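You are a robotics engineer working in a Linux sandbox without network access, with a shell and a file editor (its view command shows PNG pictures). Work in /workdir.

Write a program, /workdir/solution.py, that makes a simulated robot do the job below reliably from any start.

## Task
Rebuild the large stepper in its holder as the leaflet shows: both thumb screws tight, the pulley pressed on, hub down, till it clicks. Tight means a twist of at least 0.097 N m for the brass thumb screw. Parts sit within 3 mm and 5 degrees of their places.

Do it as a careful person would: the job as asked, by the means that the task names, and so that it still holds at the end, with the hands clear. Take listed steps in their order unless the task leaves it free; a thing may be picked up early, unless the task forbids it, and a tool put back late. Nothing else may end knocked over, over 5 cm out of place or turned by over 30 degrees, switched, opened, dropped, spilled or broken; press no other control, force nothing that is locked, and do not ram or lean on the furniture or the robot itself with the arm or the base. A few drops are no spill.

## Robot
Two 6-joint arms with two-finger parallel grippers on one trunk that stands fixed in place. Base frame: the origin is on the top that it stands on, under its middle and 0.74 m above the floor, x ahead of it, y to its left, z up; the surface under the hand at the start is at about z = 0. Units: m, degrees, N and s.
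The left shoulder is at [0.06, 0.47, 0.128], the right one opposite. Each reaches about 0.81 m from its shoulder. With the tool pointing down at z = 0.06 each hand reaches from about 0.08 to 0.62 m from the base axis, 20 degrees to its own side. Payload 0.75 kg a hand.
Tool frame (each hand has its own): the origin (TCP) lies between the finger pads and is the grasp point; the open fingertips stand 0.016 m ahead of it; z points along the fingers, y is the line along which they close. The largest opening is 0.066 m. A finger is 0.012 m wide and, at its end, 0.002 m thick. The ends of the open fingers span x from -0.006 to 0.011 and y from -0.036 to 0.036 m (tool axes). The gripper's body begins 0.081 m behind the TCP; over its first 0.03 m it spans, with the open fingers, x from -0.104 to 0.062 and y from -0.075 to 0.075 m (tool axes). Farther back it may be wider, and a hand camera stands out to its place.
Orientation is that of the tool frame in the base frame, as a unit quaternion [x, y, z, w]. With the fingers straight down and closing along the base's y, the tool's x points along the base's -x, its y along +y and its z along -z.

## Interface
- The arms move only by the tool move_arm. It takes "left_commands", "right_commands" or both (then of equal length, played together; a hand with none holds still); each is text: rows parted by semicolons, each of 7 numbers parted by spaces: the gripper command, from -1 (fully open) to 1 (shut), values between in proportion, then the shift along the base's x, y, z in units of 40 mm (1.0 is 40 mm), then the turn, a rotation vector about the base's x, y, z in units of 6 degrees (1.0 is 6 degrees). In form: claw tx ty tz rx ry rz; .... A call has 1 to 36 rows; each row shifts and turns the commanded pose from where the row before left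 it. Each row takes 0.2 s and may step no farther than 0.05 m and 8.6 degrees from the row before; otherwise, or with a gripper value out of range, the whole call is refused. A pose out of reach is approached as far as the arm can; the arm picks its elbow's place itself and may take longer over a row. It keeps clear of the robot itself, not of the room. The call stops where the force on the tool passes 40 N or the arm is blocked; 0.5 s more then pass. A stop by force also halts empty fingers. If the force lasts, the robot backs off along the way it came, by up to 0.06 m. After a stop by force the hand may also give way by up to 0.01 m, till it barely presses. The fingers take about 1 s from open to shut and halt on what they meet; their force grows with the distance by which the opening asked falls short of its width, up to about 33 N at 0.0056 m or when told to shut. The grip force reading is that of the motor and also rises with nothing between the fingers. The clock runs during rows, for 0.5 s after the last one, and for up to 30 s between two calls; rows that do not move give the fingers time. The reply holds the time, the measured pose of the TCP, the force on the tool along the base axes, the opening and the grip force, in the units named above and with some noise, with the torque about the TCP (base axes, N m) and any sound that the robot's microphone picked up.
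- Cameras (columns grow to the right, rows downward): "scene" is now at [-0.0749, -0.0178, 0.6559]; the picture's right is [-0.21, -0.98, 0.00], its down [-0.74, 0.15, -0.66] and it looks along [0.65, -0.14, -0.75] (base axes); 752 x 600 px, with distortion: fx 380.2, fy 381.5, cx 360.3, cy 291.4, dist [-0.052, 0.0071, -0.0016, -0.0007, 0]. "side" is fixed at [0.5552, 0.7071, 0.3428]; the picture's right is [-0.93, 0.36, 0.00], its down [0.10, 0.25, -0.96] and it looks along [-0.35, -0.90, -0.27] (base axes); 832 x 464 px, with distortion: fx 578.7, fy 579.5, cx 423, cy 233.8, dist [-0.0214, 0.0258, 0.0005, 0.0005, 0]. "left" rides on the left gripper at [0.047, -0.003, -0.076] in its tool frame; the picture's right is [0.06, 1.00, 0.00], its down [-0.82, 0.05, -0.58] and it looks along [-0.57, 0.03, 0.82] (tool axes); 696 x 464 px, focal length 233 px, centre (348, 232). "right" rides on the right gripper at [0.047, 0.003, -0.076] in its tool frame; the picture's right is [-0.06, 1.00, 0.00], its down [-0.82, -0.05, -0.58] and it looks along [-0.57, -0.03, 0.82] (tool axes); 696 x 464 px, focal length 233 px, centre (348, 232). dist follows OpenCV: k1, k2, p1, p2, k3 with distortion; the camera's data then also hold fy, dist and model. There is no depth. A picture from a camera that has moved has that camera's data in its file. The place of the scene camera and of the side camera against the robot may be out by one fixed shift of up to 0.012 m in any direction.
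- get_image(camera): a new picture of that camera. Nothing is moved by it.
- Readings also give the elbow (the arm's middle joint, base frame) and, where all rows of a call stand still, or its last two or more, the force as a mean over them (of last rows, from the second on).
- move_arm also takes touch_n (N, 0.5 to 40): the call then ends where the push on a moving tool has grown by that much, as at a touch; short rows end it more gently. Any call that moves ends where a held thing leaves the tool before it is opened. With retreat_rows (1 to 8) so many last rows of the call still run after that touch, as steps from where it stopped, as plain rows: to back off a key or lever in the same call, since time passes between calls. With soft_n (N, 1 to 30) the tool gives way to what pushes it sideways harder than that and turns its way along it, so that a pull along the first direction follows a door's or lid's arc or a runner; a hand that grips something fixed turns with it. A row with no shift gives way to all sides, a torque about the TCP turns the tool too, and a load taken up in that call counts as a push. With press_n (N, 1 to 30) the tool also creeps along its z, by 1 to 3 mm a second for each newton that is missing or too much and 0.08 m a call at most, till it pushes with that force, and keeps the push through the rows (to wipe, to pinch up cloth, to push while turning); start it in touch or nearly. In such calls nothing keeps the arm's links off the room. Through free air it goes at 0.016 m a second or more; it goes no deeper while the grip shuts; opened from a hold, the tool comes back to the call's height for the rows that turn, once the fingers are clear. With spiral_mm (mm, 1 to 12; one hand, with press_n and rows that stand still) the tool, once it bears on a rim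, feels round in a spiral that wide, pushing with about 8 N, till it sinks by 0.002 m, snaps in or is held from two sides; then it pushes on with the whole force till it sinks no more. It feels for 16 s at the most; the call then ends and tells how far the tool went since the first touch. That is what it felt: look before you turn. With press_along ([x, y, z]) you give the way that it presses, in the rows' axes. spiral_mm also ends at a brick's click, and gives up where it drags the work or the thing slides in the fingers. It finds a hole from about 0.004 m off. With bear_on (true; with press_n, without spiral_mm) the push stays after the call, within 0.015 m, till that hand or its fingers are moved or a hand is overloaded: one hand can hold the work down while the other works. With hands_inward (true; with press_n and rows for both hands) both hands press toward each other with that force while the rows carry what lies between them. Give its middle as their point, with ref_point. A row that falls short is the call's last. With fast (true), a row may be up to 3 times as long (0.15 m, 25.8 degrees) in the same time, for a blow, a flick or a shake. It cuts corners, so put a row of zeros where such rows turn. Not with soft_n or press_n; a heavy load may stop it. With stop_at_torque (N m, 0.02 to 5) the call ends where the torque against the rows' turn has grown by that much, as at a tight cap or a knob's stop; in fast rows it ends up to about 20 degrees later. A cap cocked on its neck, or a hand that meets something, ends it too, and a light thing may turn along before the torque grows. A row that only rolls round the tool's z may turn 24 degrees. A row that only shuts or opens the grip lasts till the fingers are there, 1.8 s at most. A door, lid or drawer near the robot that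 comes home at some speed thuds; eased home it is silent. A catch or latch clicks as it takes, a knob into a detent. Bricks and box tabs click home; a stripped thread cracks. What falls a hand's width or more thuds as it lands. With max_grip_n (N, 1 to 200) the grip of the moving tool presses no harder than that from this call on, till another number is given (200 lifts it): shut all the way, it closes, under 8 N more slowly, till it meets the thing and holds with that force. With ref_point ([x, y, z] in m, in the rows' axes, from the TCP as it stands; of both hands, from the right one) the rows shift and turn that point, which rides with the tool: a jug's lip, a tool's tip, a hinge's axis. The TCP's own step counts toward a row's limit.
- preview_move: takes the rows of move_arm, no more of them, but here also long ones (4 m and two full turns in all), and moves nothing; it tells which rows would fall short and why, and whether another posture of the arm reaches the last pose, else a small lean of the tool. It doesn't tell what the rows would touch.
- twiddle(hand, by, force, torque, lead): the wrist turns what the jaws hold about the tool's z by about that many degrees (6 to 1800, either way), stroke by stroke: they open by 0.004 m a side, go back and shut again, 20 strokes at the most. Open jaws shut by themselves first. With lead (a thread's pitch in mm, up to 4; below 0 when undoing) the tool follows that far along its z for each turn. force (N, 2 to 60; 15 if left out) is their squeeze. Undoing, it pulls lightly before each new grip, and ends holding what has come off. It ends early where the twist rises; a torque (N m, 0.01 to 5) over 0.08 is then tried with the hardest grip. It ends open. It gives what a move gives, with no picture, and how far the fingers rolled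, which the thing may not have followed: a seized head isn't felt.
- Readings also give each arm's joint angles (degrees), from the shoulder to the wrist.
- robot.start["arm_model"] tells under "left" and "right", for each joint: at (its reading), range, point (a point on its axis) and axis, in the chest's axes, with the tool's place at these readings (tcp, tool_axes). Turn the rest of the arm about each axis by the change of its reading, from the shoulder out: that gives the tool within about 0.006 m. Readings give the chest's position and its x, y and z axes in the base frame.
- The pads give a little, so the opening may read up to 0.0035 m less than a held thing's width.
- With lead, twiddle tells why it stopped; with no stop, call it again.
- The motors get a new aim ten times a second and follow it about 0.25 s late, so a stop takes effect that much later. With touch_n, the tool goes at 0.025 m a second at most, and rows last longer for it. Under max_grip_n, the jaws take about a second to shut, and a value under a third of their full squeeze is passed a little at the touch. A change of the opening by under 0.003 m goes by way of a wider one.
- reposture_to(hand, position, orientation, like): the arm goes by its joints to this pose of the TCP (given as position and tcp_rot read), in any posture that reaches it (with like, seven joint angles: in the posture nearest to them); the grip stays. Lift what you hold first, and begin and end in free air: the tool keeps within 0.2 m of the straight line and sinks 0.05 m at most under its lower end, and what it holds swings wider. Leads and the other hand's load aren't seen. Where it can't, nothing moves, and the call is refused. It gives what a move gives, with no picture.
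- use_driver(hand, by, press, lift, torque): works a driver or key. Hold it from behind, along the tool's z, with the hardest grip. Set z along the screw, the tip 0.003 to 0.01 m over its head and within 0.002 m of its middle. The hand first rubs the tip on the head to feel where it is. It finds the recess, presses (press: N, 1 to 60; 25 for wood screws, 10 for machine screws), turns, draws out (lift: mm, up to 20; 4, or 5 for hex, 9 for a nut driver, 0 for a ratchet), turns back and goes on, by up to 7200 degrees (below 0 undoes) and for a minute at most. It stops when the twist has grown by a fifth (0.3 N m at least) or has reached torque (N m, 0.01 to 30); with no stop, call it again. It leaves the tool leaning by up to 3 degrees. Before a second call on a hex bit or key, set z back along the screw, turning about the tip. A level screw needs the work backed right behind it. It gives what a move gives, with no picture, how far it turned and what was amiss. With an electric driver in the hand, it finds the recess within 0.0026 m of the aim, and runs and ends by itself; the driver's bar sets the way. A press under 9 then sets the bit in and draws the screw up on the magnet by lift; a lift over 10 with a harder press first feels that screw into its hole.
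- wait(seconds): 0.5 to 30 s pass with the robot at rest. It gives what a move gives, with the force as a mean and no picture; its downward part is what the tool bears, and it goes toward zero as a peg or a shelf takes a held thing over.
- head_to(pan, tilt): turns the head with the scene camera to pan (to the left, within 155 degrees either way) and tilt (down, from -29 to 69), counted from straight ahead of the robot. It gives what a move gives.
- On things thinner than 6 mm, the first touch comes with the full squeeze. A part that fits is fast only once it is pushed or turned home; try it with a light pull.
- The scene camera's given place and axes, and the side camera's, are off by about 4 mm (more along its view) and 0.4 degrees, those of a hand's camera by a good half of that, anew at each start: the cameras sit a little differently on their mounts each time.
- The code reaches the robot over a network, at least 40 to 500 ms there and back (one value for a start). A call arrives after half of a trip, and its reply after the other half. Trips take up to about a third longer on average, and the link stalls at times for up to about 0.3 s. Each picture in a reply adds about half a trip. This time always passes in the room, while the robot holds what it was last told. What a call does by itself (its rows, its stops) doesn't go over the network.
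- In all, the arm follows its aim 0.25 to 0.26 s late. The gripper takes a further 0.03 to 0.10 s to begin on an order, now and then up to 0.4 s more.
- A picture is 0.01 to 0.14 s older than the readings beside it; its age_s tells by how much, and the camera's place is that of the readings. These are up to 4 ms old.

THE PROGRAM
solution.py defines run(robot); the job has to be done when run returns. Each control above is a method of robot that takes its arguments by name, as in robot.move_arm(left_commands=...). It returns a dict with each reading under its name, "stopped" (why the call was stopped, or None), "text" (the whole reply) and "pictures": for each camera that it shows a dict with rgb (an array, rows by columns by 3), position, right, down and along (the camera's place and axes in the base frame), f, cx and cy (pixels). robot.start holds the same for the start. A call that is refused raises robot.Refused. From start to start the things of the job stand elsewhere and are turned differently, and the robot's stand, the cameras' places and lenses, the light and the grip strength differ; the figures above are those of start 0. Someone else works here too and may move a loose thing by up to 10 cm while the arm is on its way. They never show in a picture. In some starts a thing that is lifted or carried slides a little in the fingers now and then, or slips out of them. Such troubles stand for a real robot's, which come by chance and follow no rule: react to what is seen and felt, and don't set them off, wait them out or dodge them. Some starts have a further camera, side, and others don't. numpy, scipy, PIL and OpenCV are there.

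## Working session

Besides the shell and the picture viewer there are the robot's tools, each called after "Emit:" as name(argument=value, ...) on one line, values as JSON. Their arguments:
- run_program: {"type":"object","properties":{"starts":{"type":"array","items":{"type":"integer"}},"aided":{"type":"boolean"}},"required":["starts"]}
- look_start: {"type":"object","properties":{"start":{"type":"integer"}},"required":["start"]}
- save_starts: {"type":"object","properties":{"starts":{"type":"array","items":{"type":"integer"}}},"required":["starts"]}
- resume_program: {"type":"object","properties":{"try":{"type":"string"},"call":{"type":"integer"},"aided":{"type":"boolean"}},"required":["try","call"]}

Start 0 reads:
t: 0.0
left_position: [0.3105, 0.1703, 0.2652]
left_tcp_rot: [0.002, 1.0, 0.008, -0.007]
left_contact_force: [-1.1, -0.2, -1.0]
left_wrist_torque: [0.02, -0.01, 0.0]
left_opening: 0.066
left_grasp_force: 0.1
left_joint angles: [50.1, 7.6, 0.0, 73.4, 0.0, 100.3, 49.8]
left_elbow: [0.1228, 0.3941, 0.418]
right_position: [0.2738, -0.0882, 0.2737]
right_tcp_rot: [-0.004, 1.0, -0.01, -0.006]
right_contact_force: [-0.8, -0.6, -0.2]
right_wrist_torque: [-0.02, 0.05, -0.03]
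right_opening: 0.066
right_grasp_force: 0.0
right_joint angles: [60.7, 18.8, 0.0, 55.6, 0.1, 106.9, 60.2]
right_elbow: [0.1349, -0.336, 0.393]
chest position: [-0.0001, -0.0001, 0.1279]
chest axes: [[1.0, 0.0, 0.0], [0.0, 1.0, 0.0], [0.0, 0.0, 1.0]]
head pan, tilt: [-11.8, 48.7]
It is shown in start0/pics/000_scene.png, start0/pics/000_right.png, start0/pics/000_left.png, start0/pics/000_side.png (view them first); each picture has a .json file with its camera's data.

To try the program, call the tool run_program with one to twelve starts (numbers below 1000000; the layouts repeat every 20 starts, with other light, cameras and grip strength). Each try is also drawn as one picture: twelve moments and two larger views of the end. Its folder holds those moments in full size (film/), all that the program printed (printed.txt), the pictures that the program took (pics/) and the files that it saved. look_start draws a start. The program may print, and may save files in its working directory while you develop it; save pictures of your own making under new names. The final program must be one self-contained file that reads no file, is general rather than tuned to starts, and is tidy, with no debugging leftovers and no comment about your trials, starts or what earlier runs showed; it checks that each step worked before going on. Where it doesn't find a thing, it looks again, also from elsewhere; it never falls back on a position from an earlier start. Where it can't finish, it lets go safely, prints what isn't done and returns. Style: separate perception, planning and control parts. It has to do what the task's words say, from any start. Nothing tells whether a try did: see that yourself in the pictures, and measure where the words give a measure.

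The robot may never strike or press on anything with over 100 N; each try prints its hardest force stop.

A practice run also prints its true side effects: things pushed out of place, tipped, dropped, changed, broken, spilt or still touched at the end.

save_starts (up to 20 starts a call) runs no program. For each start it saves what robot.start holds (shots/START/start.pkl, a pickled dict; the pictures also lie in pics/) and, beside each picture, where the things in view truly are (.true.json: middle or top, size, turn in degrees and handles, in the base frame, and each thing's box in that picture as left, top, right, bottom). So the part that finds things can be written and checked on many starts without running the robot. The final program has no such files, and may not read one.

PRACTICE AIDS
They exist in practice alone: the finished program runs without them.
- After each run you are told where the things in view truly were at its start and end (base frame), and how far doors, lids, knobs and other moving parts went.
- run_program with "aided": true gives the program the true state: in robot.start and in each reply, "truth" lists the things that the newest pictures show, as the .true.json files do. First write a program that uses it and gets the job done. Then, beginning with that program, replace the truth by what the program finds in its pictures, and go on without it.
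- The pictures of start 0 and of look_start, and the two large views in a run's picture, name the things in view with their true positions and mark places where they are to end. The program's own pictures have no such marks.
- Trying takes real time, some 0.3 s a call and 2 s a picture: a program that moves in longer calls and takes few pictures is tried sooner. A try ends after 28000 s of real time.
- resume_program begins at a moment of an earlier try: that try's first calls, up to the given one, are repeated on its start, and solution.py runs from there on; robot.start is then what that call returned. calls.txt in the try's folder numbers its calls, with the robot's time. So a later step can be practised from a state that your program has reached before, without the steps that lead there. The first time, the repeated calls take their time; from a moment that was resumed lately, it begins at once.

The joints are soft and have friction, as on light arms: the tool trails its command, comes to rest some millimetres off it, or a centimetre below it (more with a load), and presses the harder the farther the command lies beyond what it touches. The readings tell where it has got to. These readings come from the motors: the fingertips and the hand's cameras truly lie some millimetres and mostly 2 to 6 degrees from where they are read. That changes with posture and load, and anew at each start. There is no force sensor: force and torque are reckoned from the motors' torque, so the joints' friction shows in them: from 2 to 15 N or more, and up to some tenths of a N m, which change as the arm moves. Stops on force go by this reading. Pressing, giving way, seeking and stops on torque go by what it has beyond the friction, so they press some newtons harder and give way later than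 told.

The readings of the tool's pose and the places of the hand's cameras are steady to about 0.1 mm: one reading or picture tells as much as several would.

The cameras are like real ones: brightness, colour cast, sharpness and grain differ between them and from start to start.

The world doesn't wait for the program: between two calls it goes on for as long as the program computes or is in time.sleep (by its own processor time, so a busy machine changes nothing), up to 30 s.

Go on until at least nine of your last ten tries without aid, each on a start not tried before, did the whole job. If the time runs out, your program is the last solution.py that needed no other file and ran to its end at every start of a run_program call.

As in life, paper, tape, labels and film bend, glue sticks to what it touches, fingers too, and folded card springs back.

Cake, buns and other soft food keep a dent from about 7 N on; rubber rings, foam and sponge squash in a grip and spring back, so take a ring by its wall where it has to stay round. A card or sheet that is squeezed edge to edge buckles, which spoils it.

```bash
cd /workdir; ls -laR . | head -50; cat start0/pics/*.json; nproc; free -g; python3 -c "import cv2, scipy, numpy; print(cv2.__version__, scipy.__version__, numpy.__version__)"; pip list 2>/dev/null
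```

```text
.:
total 16
drwxr-xr-x  4 agent agent 4096 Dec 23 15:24 .
drwxr-xr-x 22 root  root  4096 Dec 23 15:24 ..
drwxr-xr-x  2 agent agent 4096 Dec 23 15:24 pics
drwxr-xr-x  3 agent agent 4096 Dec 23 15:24 start0

./pics:
total 8
drwxr-xr-x 2 agent agent 4096 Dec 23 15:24 .
drwxr-xr-x 4 agent agent 4096 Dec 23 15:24 ..

./start0:
total 12
drwxr-xr-x 3 agent agent 4096 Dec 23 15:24 .
drwxr-xr-x 4 agent agent 4096 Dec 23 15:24 ..
drwxr-xr-x 2 agent agent 4096 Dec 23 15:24 pics

./start0/pics:
total 1956
drwxr-xr-x 2 agent agent   4096 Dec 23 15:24 .
drwxr-xr-x 3 agent agent   4096 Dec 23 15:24 ..
-rw-r--r-- 1 agent agent    197 Jan  1  1970 000_left.json
-rw-r--r-- 1 agent agent 415693 Jan  1  1970 000_left.png
-rw-r--r-- 1 agent agent    198 Jan  1  1970 000_right.json
-rw-r--r-- 1 agent agent 448839 Jan  1  1970 000_right.png
-rw-r--r-- 1 agent agent    280 Jan  1  1970 000_scene.json
-rw-r--r-- 1 agent agent 551231 Jan  1  1970 000_scene.png
-rw-r--r-- 1 agent agent    276 Jan  1  1970 000_side.json
-rw-r--r-- 1 agent agent 554327 Jan  1  1970 000_side.png
{"position": [0.2645, 0.1666, 0.3409], "right": [-0.0562, 0.9983, 0.0166], "down": [0.825, 0.0371, 0.5639], "along": [0.5623, 0.0453, -0.8257], "f": 233.4, "cx": 348.0, "cy": 232.0, "age_s": 0.066}{"position": [0.2269, -0.084, 0.3493], "right": [0.0516, 0.9985, -0.0204], "down": [0.8237, -0.0311, 0.5662], "along": [0.5647, -0.046, -0.824], "f": 233.4, "cx": 348.0, "cy": 232.0, "age_s": 0.092}{"position": [-0.0749, -0.0178, 0.6559], "right": [-0.2052, -0.9787, 0.0], "down": [-0.7358, 0.1543, -0.6594], "along": [0.6454, -0.1353, -0.7518], "f": 380.2, "cx": 360.3, "cy": 291.4, "fy": 381.5, "dist": [-0.052, 0.0071, -0.0016, -0.0007, 0], "model": "radial", "age_s": 0.062}{"position": [0.5552, 0.7071, 0.3428], "right":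 [-0.9314, 0.3639, 0.0], "down": [0.0993, 0.2542, -0.9621], "along": [-0.3501, -0.8961, -0.2729], "f": 578.7, "cx": 423.0, "cy": 233.8, "fy": 579.5, "dist": [-0.0214, 0.0258, 0.0005, 0.0005, 0], "model": "radial", "age_s": 0.082}2
               total        used        free      shared  buff/cache   available
Mem:               3           0           3           0           0           3
Swap:              0           0           0
4.12.0 1.16.1 2.3.5
```

View /workdir/start0/pics/000_scene.png

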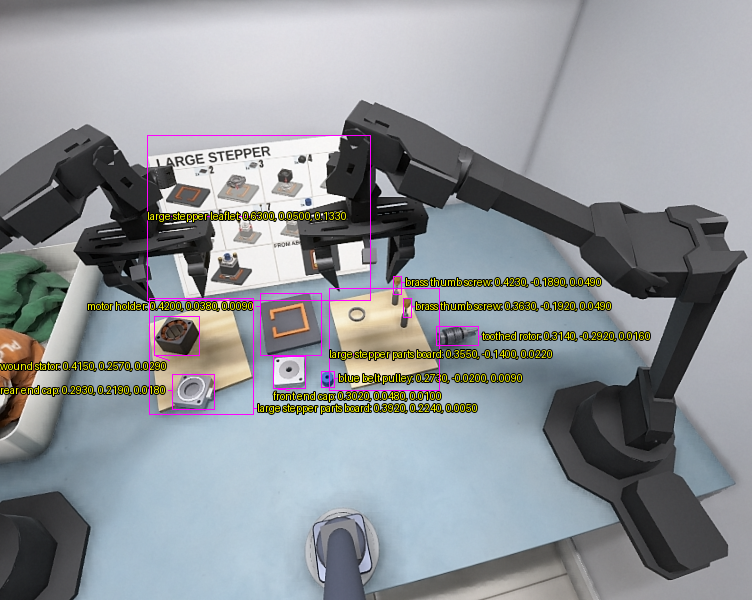

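View /workdir/start0/pics/000_right.png

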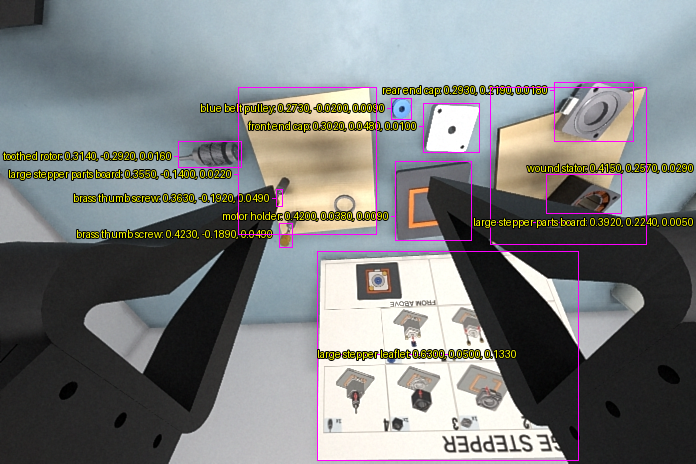

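View /workdir/start0/pics/000_left.png

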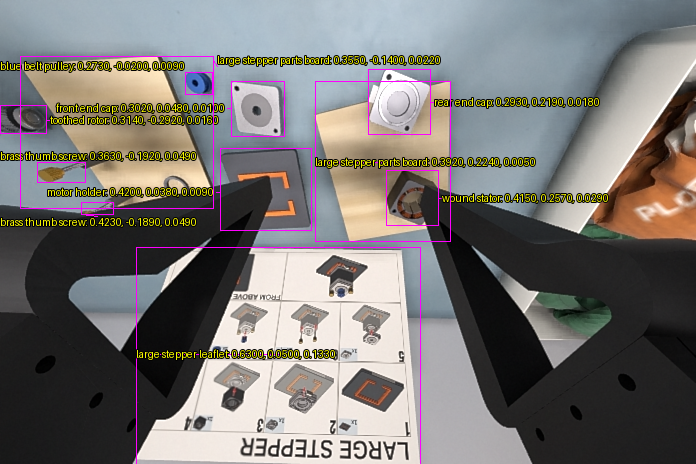

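View /workdir/start0/pics/000_side.png

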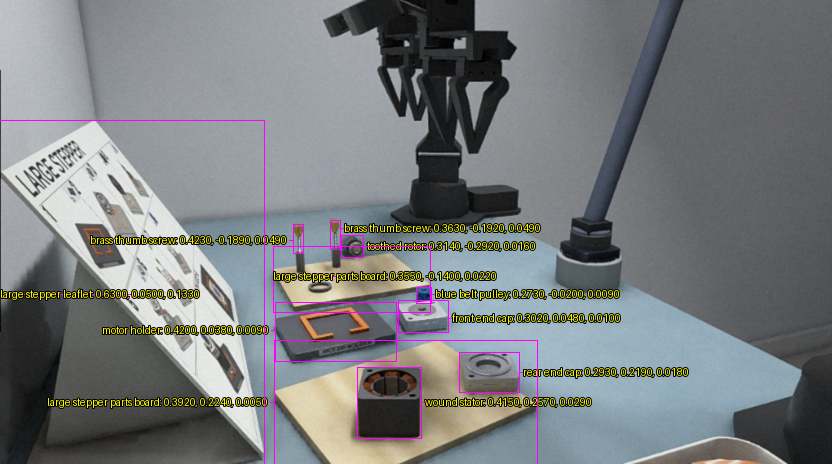

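Emit:
save_starts(starts=[0,1,2,3,4,5,6,7,8,9,10,11,12,13,14,15,16,17,18,19])

```text
shots/0: start.pkl, pics/000_scene.true.json, pics/000_right.true.json, pics/000_left.true.json, pics/000_side.true.json
shots/1: start.pkl, pics/000_scene.true.json, pics/000_right.true.json, pics/000_left.true.json, pics/000_side.true.json
shots/2: start.pkl, pics/000_scene.true.json, pics/000_right.true.json, pics/000_left.true.json, pics/000_side.true.json
shots/3: start.pkl, pics/000_scene.true.json, pics/000_right.true.json, pics/000_left.true.json, pics/000_side.true.json
shots/4: start.pkl, pics/000_scene.true.json, pics/000_right.true.json, pics/000_left.true.json, pics/000_side.true.json
shots/5: start.pkl, pics/000_scene.true.json, pics/000_right.true.json, pics/000_left.true.json, pics/000_side.true.json
shots/6: start.pkl, pics/000_scene.true.json, pics/000_right.true.json, pics/000_left.true.json, pics/000_side.true.json
shots/7: start.pkl, pics/000_scene.true.json, pics/000_right.true.json, pics/000_left.true.json, pics/000_side.true.json
shots/8: start.pkl, pics/000_scene.true.json, pics/000_right.true.json, pics/000_left.true.json, pics/000_side.true.json
shots/9: start.pkl, pics/000_scene.true.json, pics/000_right.true.json, pics/000_left.true.json, pics/000_side.true.json
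shots/10: start.pkl, pics/000_scene.true.json, pics/000_right.true.json, pics/000_left.true.json, pics/000_side.true.json
shots/11: start.pkl, pics/000_scene.true.json, pics/000_right.true.json, pics/000_left.true.json, pics/000_side.true.json
shots/12: start.pkl, pics/000_scene.true.json, pics/000_right.true.json, pics/000_left.true.json, pics/000_side.true.json
shots/13: start.pkl, pics/000_scene.true.json, pics/000_right.true.json, pics/000_left.true.json, pics/000_side.true.json
shots/14: start.pkl, pics/000_scene.true.json, pics/000_right.true.json, pics/000_left.true.json, pics/000_side.true.json
shots/15: start.pkl, pics/000_scene.true.json, pics/000_right.true.json, pics/000_left.true.json, pics/000_side.true.json
shots/16: start.pkl, pics/000_scene.true.json, pics/000_right.true.json, pics/000_left.true.json, pics/000_side.true.json
shots/17: start.pkl, pics/000_scene.true.json, pics/000_right.true.json, pics/000_left.true.json, pics/000_side.true.json
shots/18: start.pkl, pics/000_scene.true.json, pics/000_right.true.json, pics/000_left.true.json, pics/000_side.true.json
shots/19: start.pkl, pics/000_scene.true.json, pics/000_right.true.json, pics/000_left.true.json, pics/000_side.true.json
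```

```bash
cd /workdir; ls -R shots/0 shots/1; cat shots/0/pics/000_scene.true.json; python3 -c "
import pickle
d=pickle.load(open('shots/0/start.pkl','rb'))
for k,v in d.items():
    if k=='pictures':
        for c,p in v.items(): print(c,{a:(b if a!='rgb' else b.shape) for a,b in p.items()})
    else: print(k,repr(v))
"
```

```text
shots/0:
pics
start.pkl

shots/0/pics:
000_left.json
000_left.png
000_left.true.json
000_right.json
000_right.png
000_right.true.json
000_scene.json
000_scene.png
000_scene.true.json
000_side.json
000_side.png
000_side.true.json

shots/1:
pics
start.pkl

shots/1/pics:
000_left.json
000_left.png
000_left.true.json
000_right.json
000_right.png
000_right.true.json
000_scene.json
000_scene.png
000_scene.true.json
000_side.json
000_side.png
000_side.true.json
{"time_s": 0.0, "things": [{"name": "motor holder", "centre": [0.42, 0.038, 0.009], "size": [0.13, 0.11, 0.017], "yaw": -176.0, "tilt": 0, "foot_top_z": [0.0, 0.017], "box": [260, 293, 321, 355]}, {"name": "rear end cap", "centre": [0.293, 0.219, 0.018], "size": [0.056, 0.063, 0.018], "yaw": -18.0, "tilt": 0, "foot_top_z": [0.009, 0.028], "box": [172, 374, 214, 409]}, {"name": "wound stator", "centre": [0.415, 0.257, 0.029], "size": [0.056, 0.056, 0.04], "yaw": 68.0, "tilt": 0, "foot_top_z": [0.009, 0.049], "box": [154, 316, 199, 355]}, {"name": "toothed rotor", "centre": [0.314, -0.292, 0.016], "size": [0.032, 0.032, 0.085], "yaw": 3.0, "tilt": 90, "foot_top_z": [-0.006, 0.038], "box": [436, 326, 478, 345]}, {"name": "front end cap", "centre": [0.302, 0.048, 0.01], "size": [0.056, 0.056, 0.02], "yaw": -6.0, "tilt": 0, "foot_top_z": [0.0, 0.02], "box": [273, 356, 305, 388]}, {"name": "brass thumb screw", "centre": [0.423, -0.189, 0.049], "size": [0.015, 0.015, 0.079], "yaw": -87.0, "tilt":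 0, "foot_top_z": [0.009, 0.088], "box": [393, 276, 401, 294]}, {"name": "brass thumb screw", "centre": [0.363, -0.192, 0.049], "size": [0.015, 0.015, 0.079], "yaw": -87.0, "tilt": 0, "foot_top_z": [0.009, 0.088], "box": [403, 298, 411, 317]}, {"name": "blue belt pulley", "centre": [0.273, -0.02, 0.009], "size": [0.022, 0.022, 0.019], "yaw": -55.0, "tilt": 0, "foot_top_z": [0.0, 0.019], "box": [321, 371, 334, 387]}, {"name": "large stepper parts board", "centre": [0.392, 0.224, 0.005], "size": [0.17, 0.21, 0.009], "yaw": -77.0, "tilt": 0, "foot_top_z": [0.0, 0.009], "box": [149, 298, 253, 414]}, {"name": "large stepper parts board", "centre": [0.355, -0.14, 0.022], "size": [0.17, 0.21, 0.043], "yaw": -87.0, "tilt": 0, "foot_top_z": [0.0, 0.043], "box": [329, 288, 439, 390]}, {"name": "large stepper leaflet", "centre": [0.63, 0.05, 0.133], "size": [0.42, 0.193, 0.265], "yaw": -90.0, "tilt": 0, "foot_top_z": [0.0, 0.265], "box": [147, 135, 370, 300]}]}stopped None
text 't: 0.0\nleft_position: [0.3105, 0.1703, 0.2652]\nleft_tcp_rot: [0.002, 1.0, 0.008, -0.007]\nleft_contact_force: [-1.1, -0.2, -1.0]\nleft_wrist_torque: [0.02, -0.01, 0.0]\nleft_opening: 0.066\nleft_grasp_force: 0.1\nleft_joint angles: [50.1, 7.6, 0.0, 73.4, 0.0, 100.3, 49.8]\nleft_elbow: [0.1228, 0.3941, 0.418]\nright_position: [0.2738, -0.0882, 0.2737]\nright_tcp_rot: [-0.004, 1.0, -0.01, -0.006]\nright_contact_force: [-0.8, -0.6, -0.2]\nright_wrist_torque: [-0.02, 0.05, -0.03]\nright_opening: 0.066\nright_grasp_force: 0.0\nright_joint angles: [60.7, 18.8, 0.0, 55.6, 0.1, 106.9, 60.2]\nright_elbow: [0.1349, -0.336, 0.393]\nchest position: [-0.0001, -0.0001, 0.1279]\nchest axes: [[1.0, 0.0, 0.0], [0.0, 1.0, 0.0], [0.0, 0.0, 1.0]]\nhead pan, tilt: [-11.8, 48.7]'
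t 0.0
left_position [0.3105, 0.1703, 0.2652]
left_tcp_rot [0.002, 1.0, 0.008, -0.007]
left_contact_force [-1.1, -0.2, -1.0]
left_wrist_torque [0.02, -0.01, 0.0]
left_opening 0.066
left_grasp_force 0.1
left_joint angles [50.1, 7.6, 0.0, 73.4, 0.0, 100.3, 49.8]
left_elbow [0.1228, 0.3941, 0.418]
right_position [0.2738, -0.0882, 0.2737]
right_tcp_rot [-0.004, 1.0, -0.01, -0.006]
right_contact_force [-0.8, -0.6, -0.2]
right_wrist_torque [-0.02, 0.05, -0.03]
right_opening 0.066
right_grasp_force 0.0
right_joint angles [60.7, 18.8, 0.0, 55.6, 0.1, 106.9, 60.2]
right_elbow [0.1349, -0.336, 0.393]
chest position [-0.0001, -0.0001, 0.1279]
chest axes [[1.0, 0.0, 0.0], [0.0, 1.0, 0.0], [0.0, 0.0, 1.0]]
head pan, tilt [-11.8, 48.7]
scene {'position': array([-0.0749, -0.0178,  0.6559]), 'right': array([-0.2052, -0.9787,  0.    ]), 'down': array([-0.7358,  0.1543, -0.6594]), 'along': array([ 0.6454, -0.1353, -0.7518]), 'f': 380.2, 'cx': 360.3, 'cy': 291.4, 'fy': 381.5, 'dist': array([-0.052 ,  0.0071, -0.0016, -0.0007,  0.    ]), 'model': 'radial', 'age_s': 0.062, 'rgb': (600, 752, 3)}
right {'position': array([ 0.2269, -0.084 ,  0.3493]), 'right': array([ 0.0516,  0.9985, -0.0204]), 'down': array([ 0.8237, -0.0311,  0.5662]), 'along': array([ 0.5647, -0.046 , -0.824 ]), 'f': 233.4, 'cx': 348.0, 'cy': 232.0, 'age_s': 0.092, 'rgb': (464, 696, 3)}
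left {'position': array([0.2645, 0.1666, 0.3409]), 'right': array([-0.0562,  0.9983,  0.0166]), 'down': array([0.825 , 0.0371, 0.5639]), 'along': array([ 0.5623,  0.0453, -0.8257]), 'f': 233.4, 'cx': 348.0, 'cy': 232.0, 'age_s': 0.066, 'rgb': (464, 696, 3)}
side {'position': array([0.5552, 0.7071, 0.3428]), 'right': array([-0.9314,  0.3639,  0.    ]), 'down': array([ 0.0993,  0.2542, -0.9621]), 'along': array([-0.3501, -0.8961, -0.2729]), 'f': 578.7, 'cx': 423.0, 'cy': 233.8, 'fy': 579.5, 'dist': array([-0.0214,  0.0258,  0.0005,  0.0005,  0.    ]), 'model': 'radial', 'age_s': 0.082, 'rgb': (464, 832, 3)}
arm_model {'left': {'at': [50.1, 7.59, 0.0, 73.37, 0.03, 100.29, 49.85], 'range': [[-175.0, 175.0], [-104.0, 70.0], [0.0, 0.0], [2.0, 178.0], [-175.0, 175.0], [-105.0, 126.0], [-175.0, 175.0]], 'point': [[0.06, 0.47, -0.048], [0.06, 0.47, 0.0], [0.06, 0.47, 0.0], [0.1233, 0.3943, 0.2895], [0.25, 0.2428, 0.321], [0.3133, 0.167, 0.3367], [0.3118, 0.1687, 0.2319]], 'axis': [[0.0, 0.0, -1.0], [0.7672, 0.6414, 0.0], [0.0, 0.0, 0.0], [0.7672, 0.6414, 0.0], [-0.6334, 0.7577, -0.1571], [0.7673, 0.6413, -0.0006], [0.0145, -0.0165, 0.9998]], 'slides': [False, False, False, False, False, False, False], 'tcp': [0.3105, 0.1703, 0.137], 'tool_axes': [[-0.9999, 0.0037, 0.0138], [0.0039, 0.9999, 0.0164], [-0.0137, 0.0165, -0.9998]]}, 'right': {'at': [60.72, 18.81, 0.0, 55.6, 0.07, 106.88, 60.25], 'range': [[-175.0, 175.0], [-104.0, 70.0], [0.0, 0.0], [2.0, 178.0], [-175.0, 175.0], [-105.0, 126.0], [-175.0, 175.0]], 'point': [[0.06, -0.47, -0.048], [0.06, -0.47, 0.0], [0.06, -0.47, 0.0], [0.1349, -0.3365, 0.2648], [0.2291, -0.1684, 0.3186], [0.2762, -0.0844, 0.3454], [0.2749, -0.0864, 0.2407]], 'axis': [[0.0, 0.0, 1.0], [-0.8723, 0.489, 0.0], [0.0, 0.0, 0.0], [-0.8723, 0.489, 0.0], [0.4711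, 0.8402, 0.2687], [-0.8724, 0.4888, 0.0011], [-0.012, -0.0191, -0.9997]], 'slides': [False, False, False, False, False, False, False], 'tcp': [0.2739, -0.0882, 0.1457], 'tool_axes': [[-0.9999, -0.0077, 0.0114], [-0.0079, 0.9998, -0.019], [-0.0112, -0.0191, -0.9998]]}}
```

```bash
cd /workdir; python3 -c "
import json,pickle,glob
for s in range(20):
    d=pickle.load(open(f'shots/{s}/start.pkl','rb'))
    print('== start',s,{c:(p['rgb'].shape[:2],round(p['f'])) for c,p in d['pictures'].items()}, d['left_position'],d['right_position'],d['head pan, tilt'], d['pictures']['scene']['position'], d['chest position'], d['arm_model']['left']['point'][0])
    seen={}
    for f in glob.glob(f'shots/{s}/pics/*.true.json'):
        for t in json.load(open(f))['things']:
            seen[(t['name'],tuple(t['centre']))]=t
    for k,t in sorted(seen.items()):
        print('   ',t['name'][:28].ljust(28),t['centre'],t['size'],t['yaw'],t['tilt'],t['foot_top_z'], {a:b for a,b in t.items() if a not in ('name','centre','size','yaw','tilt','foot_top_z','box')} or '')
"
```

```text
== start 0 {'scene': ((600, 752), 380), 'right': ((464, 696), 233), 'left': ((464, 696), 233), 'side': ((464, 832), 579)} [0.3105, 0.1703, 0.2652] [0.2738, -0.0882, 0.2737] [-11.8, 48.7] [-0.0749 -0.0178  0.6559] [-0.0001, -0.0001, 0.1279] [0.06, 0.47, -0.048]
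    blue belt pulley             [0.273, -0.02, 0.009] [0.022, 0.022, 0.019] -55.0 0 [0.0, 0.019] 
    brass thumb screw            [0.363, -0.192, 0.049] [0.015, 0.015, 0.079] -87.0 0 [0.009, 0.088] 
    brass thumb screw            [0.423, -0.189, 0.049] [0.015, 0.015, 0.079] -87.0 0 [0.009, 0.088] 
    front end cap                [0.302, 0.048, 0.01] [0.056, 0.056, 0.02] -6.0 0 [0.0, 0.02] 
    large stepper leaflet        [0.63, 0.05, 0.133] [0.42, 0.193, 0.265] -90.0 0 [0.0, 0.265] 
    large stepper parts board    [0.355, -0.14, 0.022] [0.17, 0.21, 0.043] -87.0 0 [0.0, 0.043] 
    large stepper parts board    [0.392, 0.224, 0.005] [0.17, 0.21, 0.009] -77.0 0 [0.0, 0.009] 
    motor holder                 [0.42, 0.038, 0.009] [0.13, 0.11, 0.017] -176.0 0 [0.0, 0.017] 
    rear end cap                 [0.293, 0.219, 0.018] [0.056, 0.063, 0.018] -18.0 0 [0.009, 0.028] 
    toothed rotor                [0.314, -0.292, 0.016] [0.032, 0.032, 0.085] 3.0 90 [-0.006, 0.038] 
    wound stator                 [0.415, 0.257, 0.029] [0.056, 0.056, 0.04] 68.0 0 [0.009, 0.049] 
== start 1 {'scene': ((600, 752), 419), 'right': ((464, 696), 233), 'left': ((464, 696), 233), 'side': ((464, 832), 604)} [0.3379, 0.0981, 0.2107] [0.3112, -0.1652, 0.2405] [9.2, 50.1] [-0.0756  0.0137  0.6539] [-0.0001, 0.0001, 0.1279] [0.06, 0.47, -0.048]
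    blue belt pulley             [0.418, 0.088, 0.009] [0.022, 0.022, 0.019] -172.0 0 [0.0, 0.019] 
    brass thumb screw            [0.34, -0.204, 0.049] [0.015, 0.015, 0.079] -97.0 0 [0.009, 0.088] 
    brass thumb screw            [0.4, -0.211, 0.049] [0.015, 0.015, 0.079] -97.0 0 [0.009, 0.088] 
    front end cap                [0.255, -0.222, 0.019] [0.056, 0.056, 0.02] -155.0 0 [0.009, 0.029] 
    large stepper leaflet        [0.63, 0.05, 0.133] [0.42, 0.193, 0.265] -90.0 0 [0.0, 0.265] 
    large stepper parts board    [0.341, -0.152, 0.022] [0.17, 0.21, 0.043] -97.0 0 [0.0, 0.043] 
    large stepper parts board    [0.37, 0.246, 0.005] [0.17, 0.21, 0.009] -99.0 0 [0.0, 0.009] 
    motor holder                 [0.312, 0.061, 0.009] [0.13, 0.11, 0.017] 86.0 0 [0.0, 0.017] 
    rear end cap                 [0.437, 0.262, 0.018] [0.056, 0.063, 0.018] -108.0 0 [0.009, 0.028] 
    toothed rotor                [0.487, 0.031, 0.043] [0.032, 0.032, 0.085] -172.0 0 [0.0, 0.085] 
    wound stator                 [0.444, 0.177, 0.029] [0.056, 0.056, 0.04] 173.0 0 [0.009, 0.049] 
== start 2 {'scene': ((600, 752), 368), 'right': ((464, 696), 233), 'left': ((464, 696), 233), 'side': ((464, 832), 604)} [0.3634, 0.2059, 0.2122] [0.2748, -0.0851, 0.2621] [-1.7, 54.5] [-0.0798 -0.0024  0.6474] [-0.0, 0.0, 0.128] [0.06, 0.47, -0.048]
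    blue belt pulley             [0.36, -0.116, 0.018] [0.022, 0.022, 0.019] 53.0 0 [0.009, 0.028] 
    brass thumb screw            [0.36, -0.182, 0.049] [0.015, 0.015, 0.079] -90.0 0 [0.009, 0.088] 
    brass thumb screw            [0.42, -0.182, 0.049] [0.015, 0.015, 0.079] -90.0 0 [0.009, 0.088] 
    front end cap                [0.263, -0.081, 0.019] [0.056, 0.056, 0.02] -80.0 0 [0.009, 0.029] 
    large stepper leaflet        [0.591, -0.03, 0.133] [0.42, 0.193, 0.265] -95.0 0 [0.0, 0.265] 
    large stepper parts board    [0.355, -0.13, 0.022] [0.17, 0.21, 0.043] -90.0 0 [0.0, 0.043] 
    large stepper parts board    [0.355, 0.23, 0.005] [0.17, 0.21, 0.009] -90.0 0 [0.0, 0.009] 
    motor holder                 [0.278, 0.045, 0.009] [0.13, 0.11, 0.017] 160.0 0 [0.0, 0.017] Traceback (most recent call last):
  File "<string>", line 11, in <module>
    print('   ',t['name'][:28].ljust(28),t['centre'],t['size'],t['yaw'],t['tilt'],t['foot_top_z'], {a:b for a,b in t.items() if a not in ('name','centre','size','yaw','tilt','foot_top_z','box')} or '')
                                                     ~^^^^^^^^
KeyError: 'size'
```

```bash
cd /workdir; mkdir -p v; python3 -c "
import cv2,numpy as np
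for k in range(5):
    ims=[]
    for s in range(4*k,4*k+4):
        im=cv2.imread(f'shots/{s}/pics/000_scene.png'); im=cv2.resize(im,(800,620)); cv2.putText(im,str(s),(10,30),0,1,(0,0,255),2); ims.append(im)
    cv2.imwrite(f'v/scenes{k}.png',np.vstack([np.hstack(ims[:2]),np.hstack(ims[2:])]))
"
```

```text
(no output)
```

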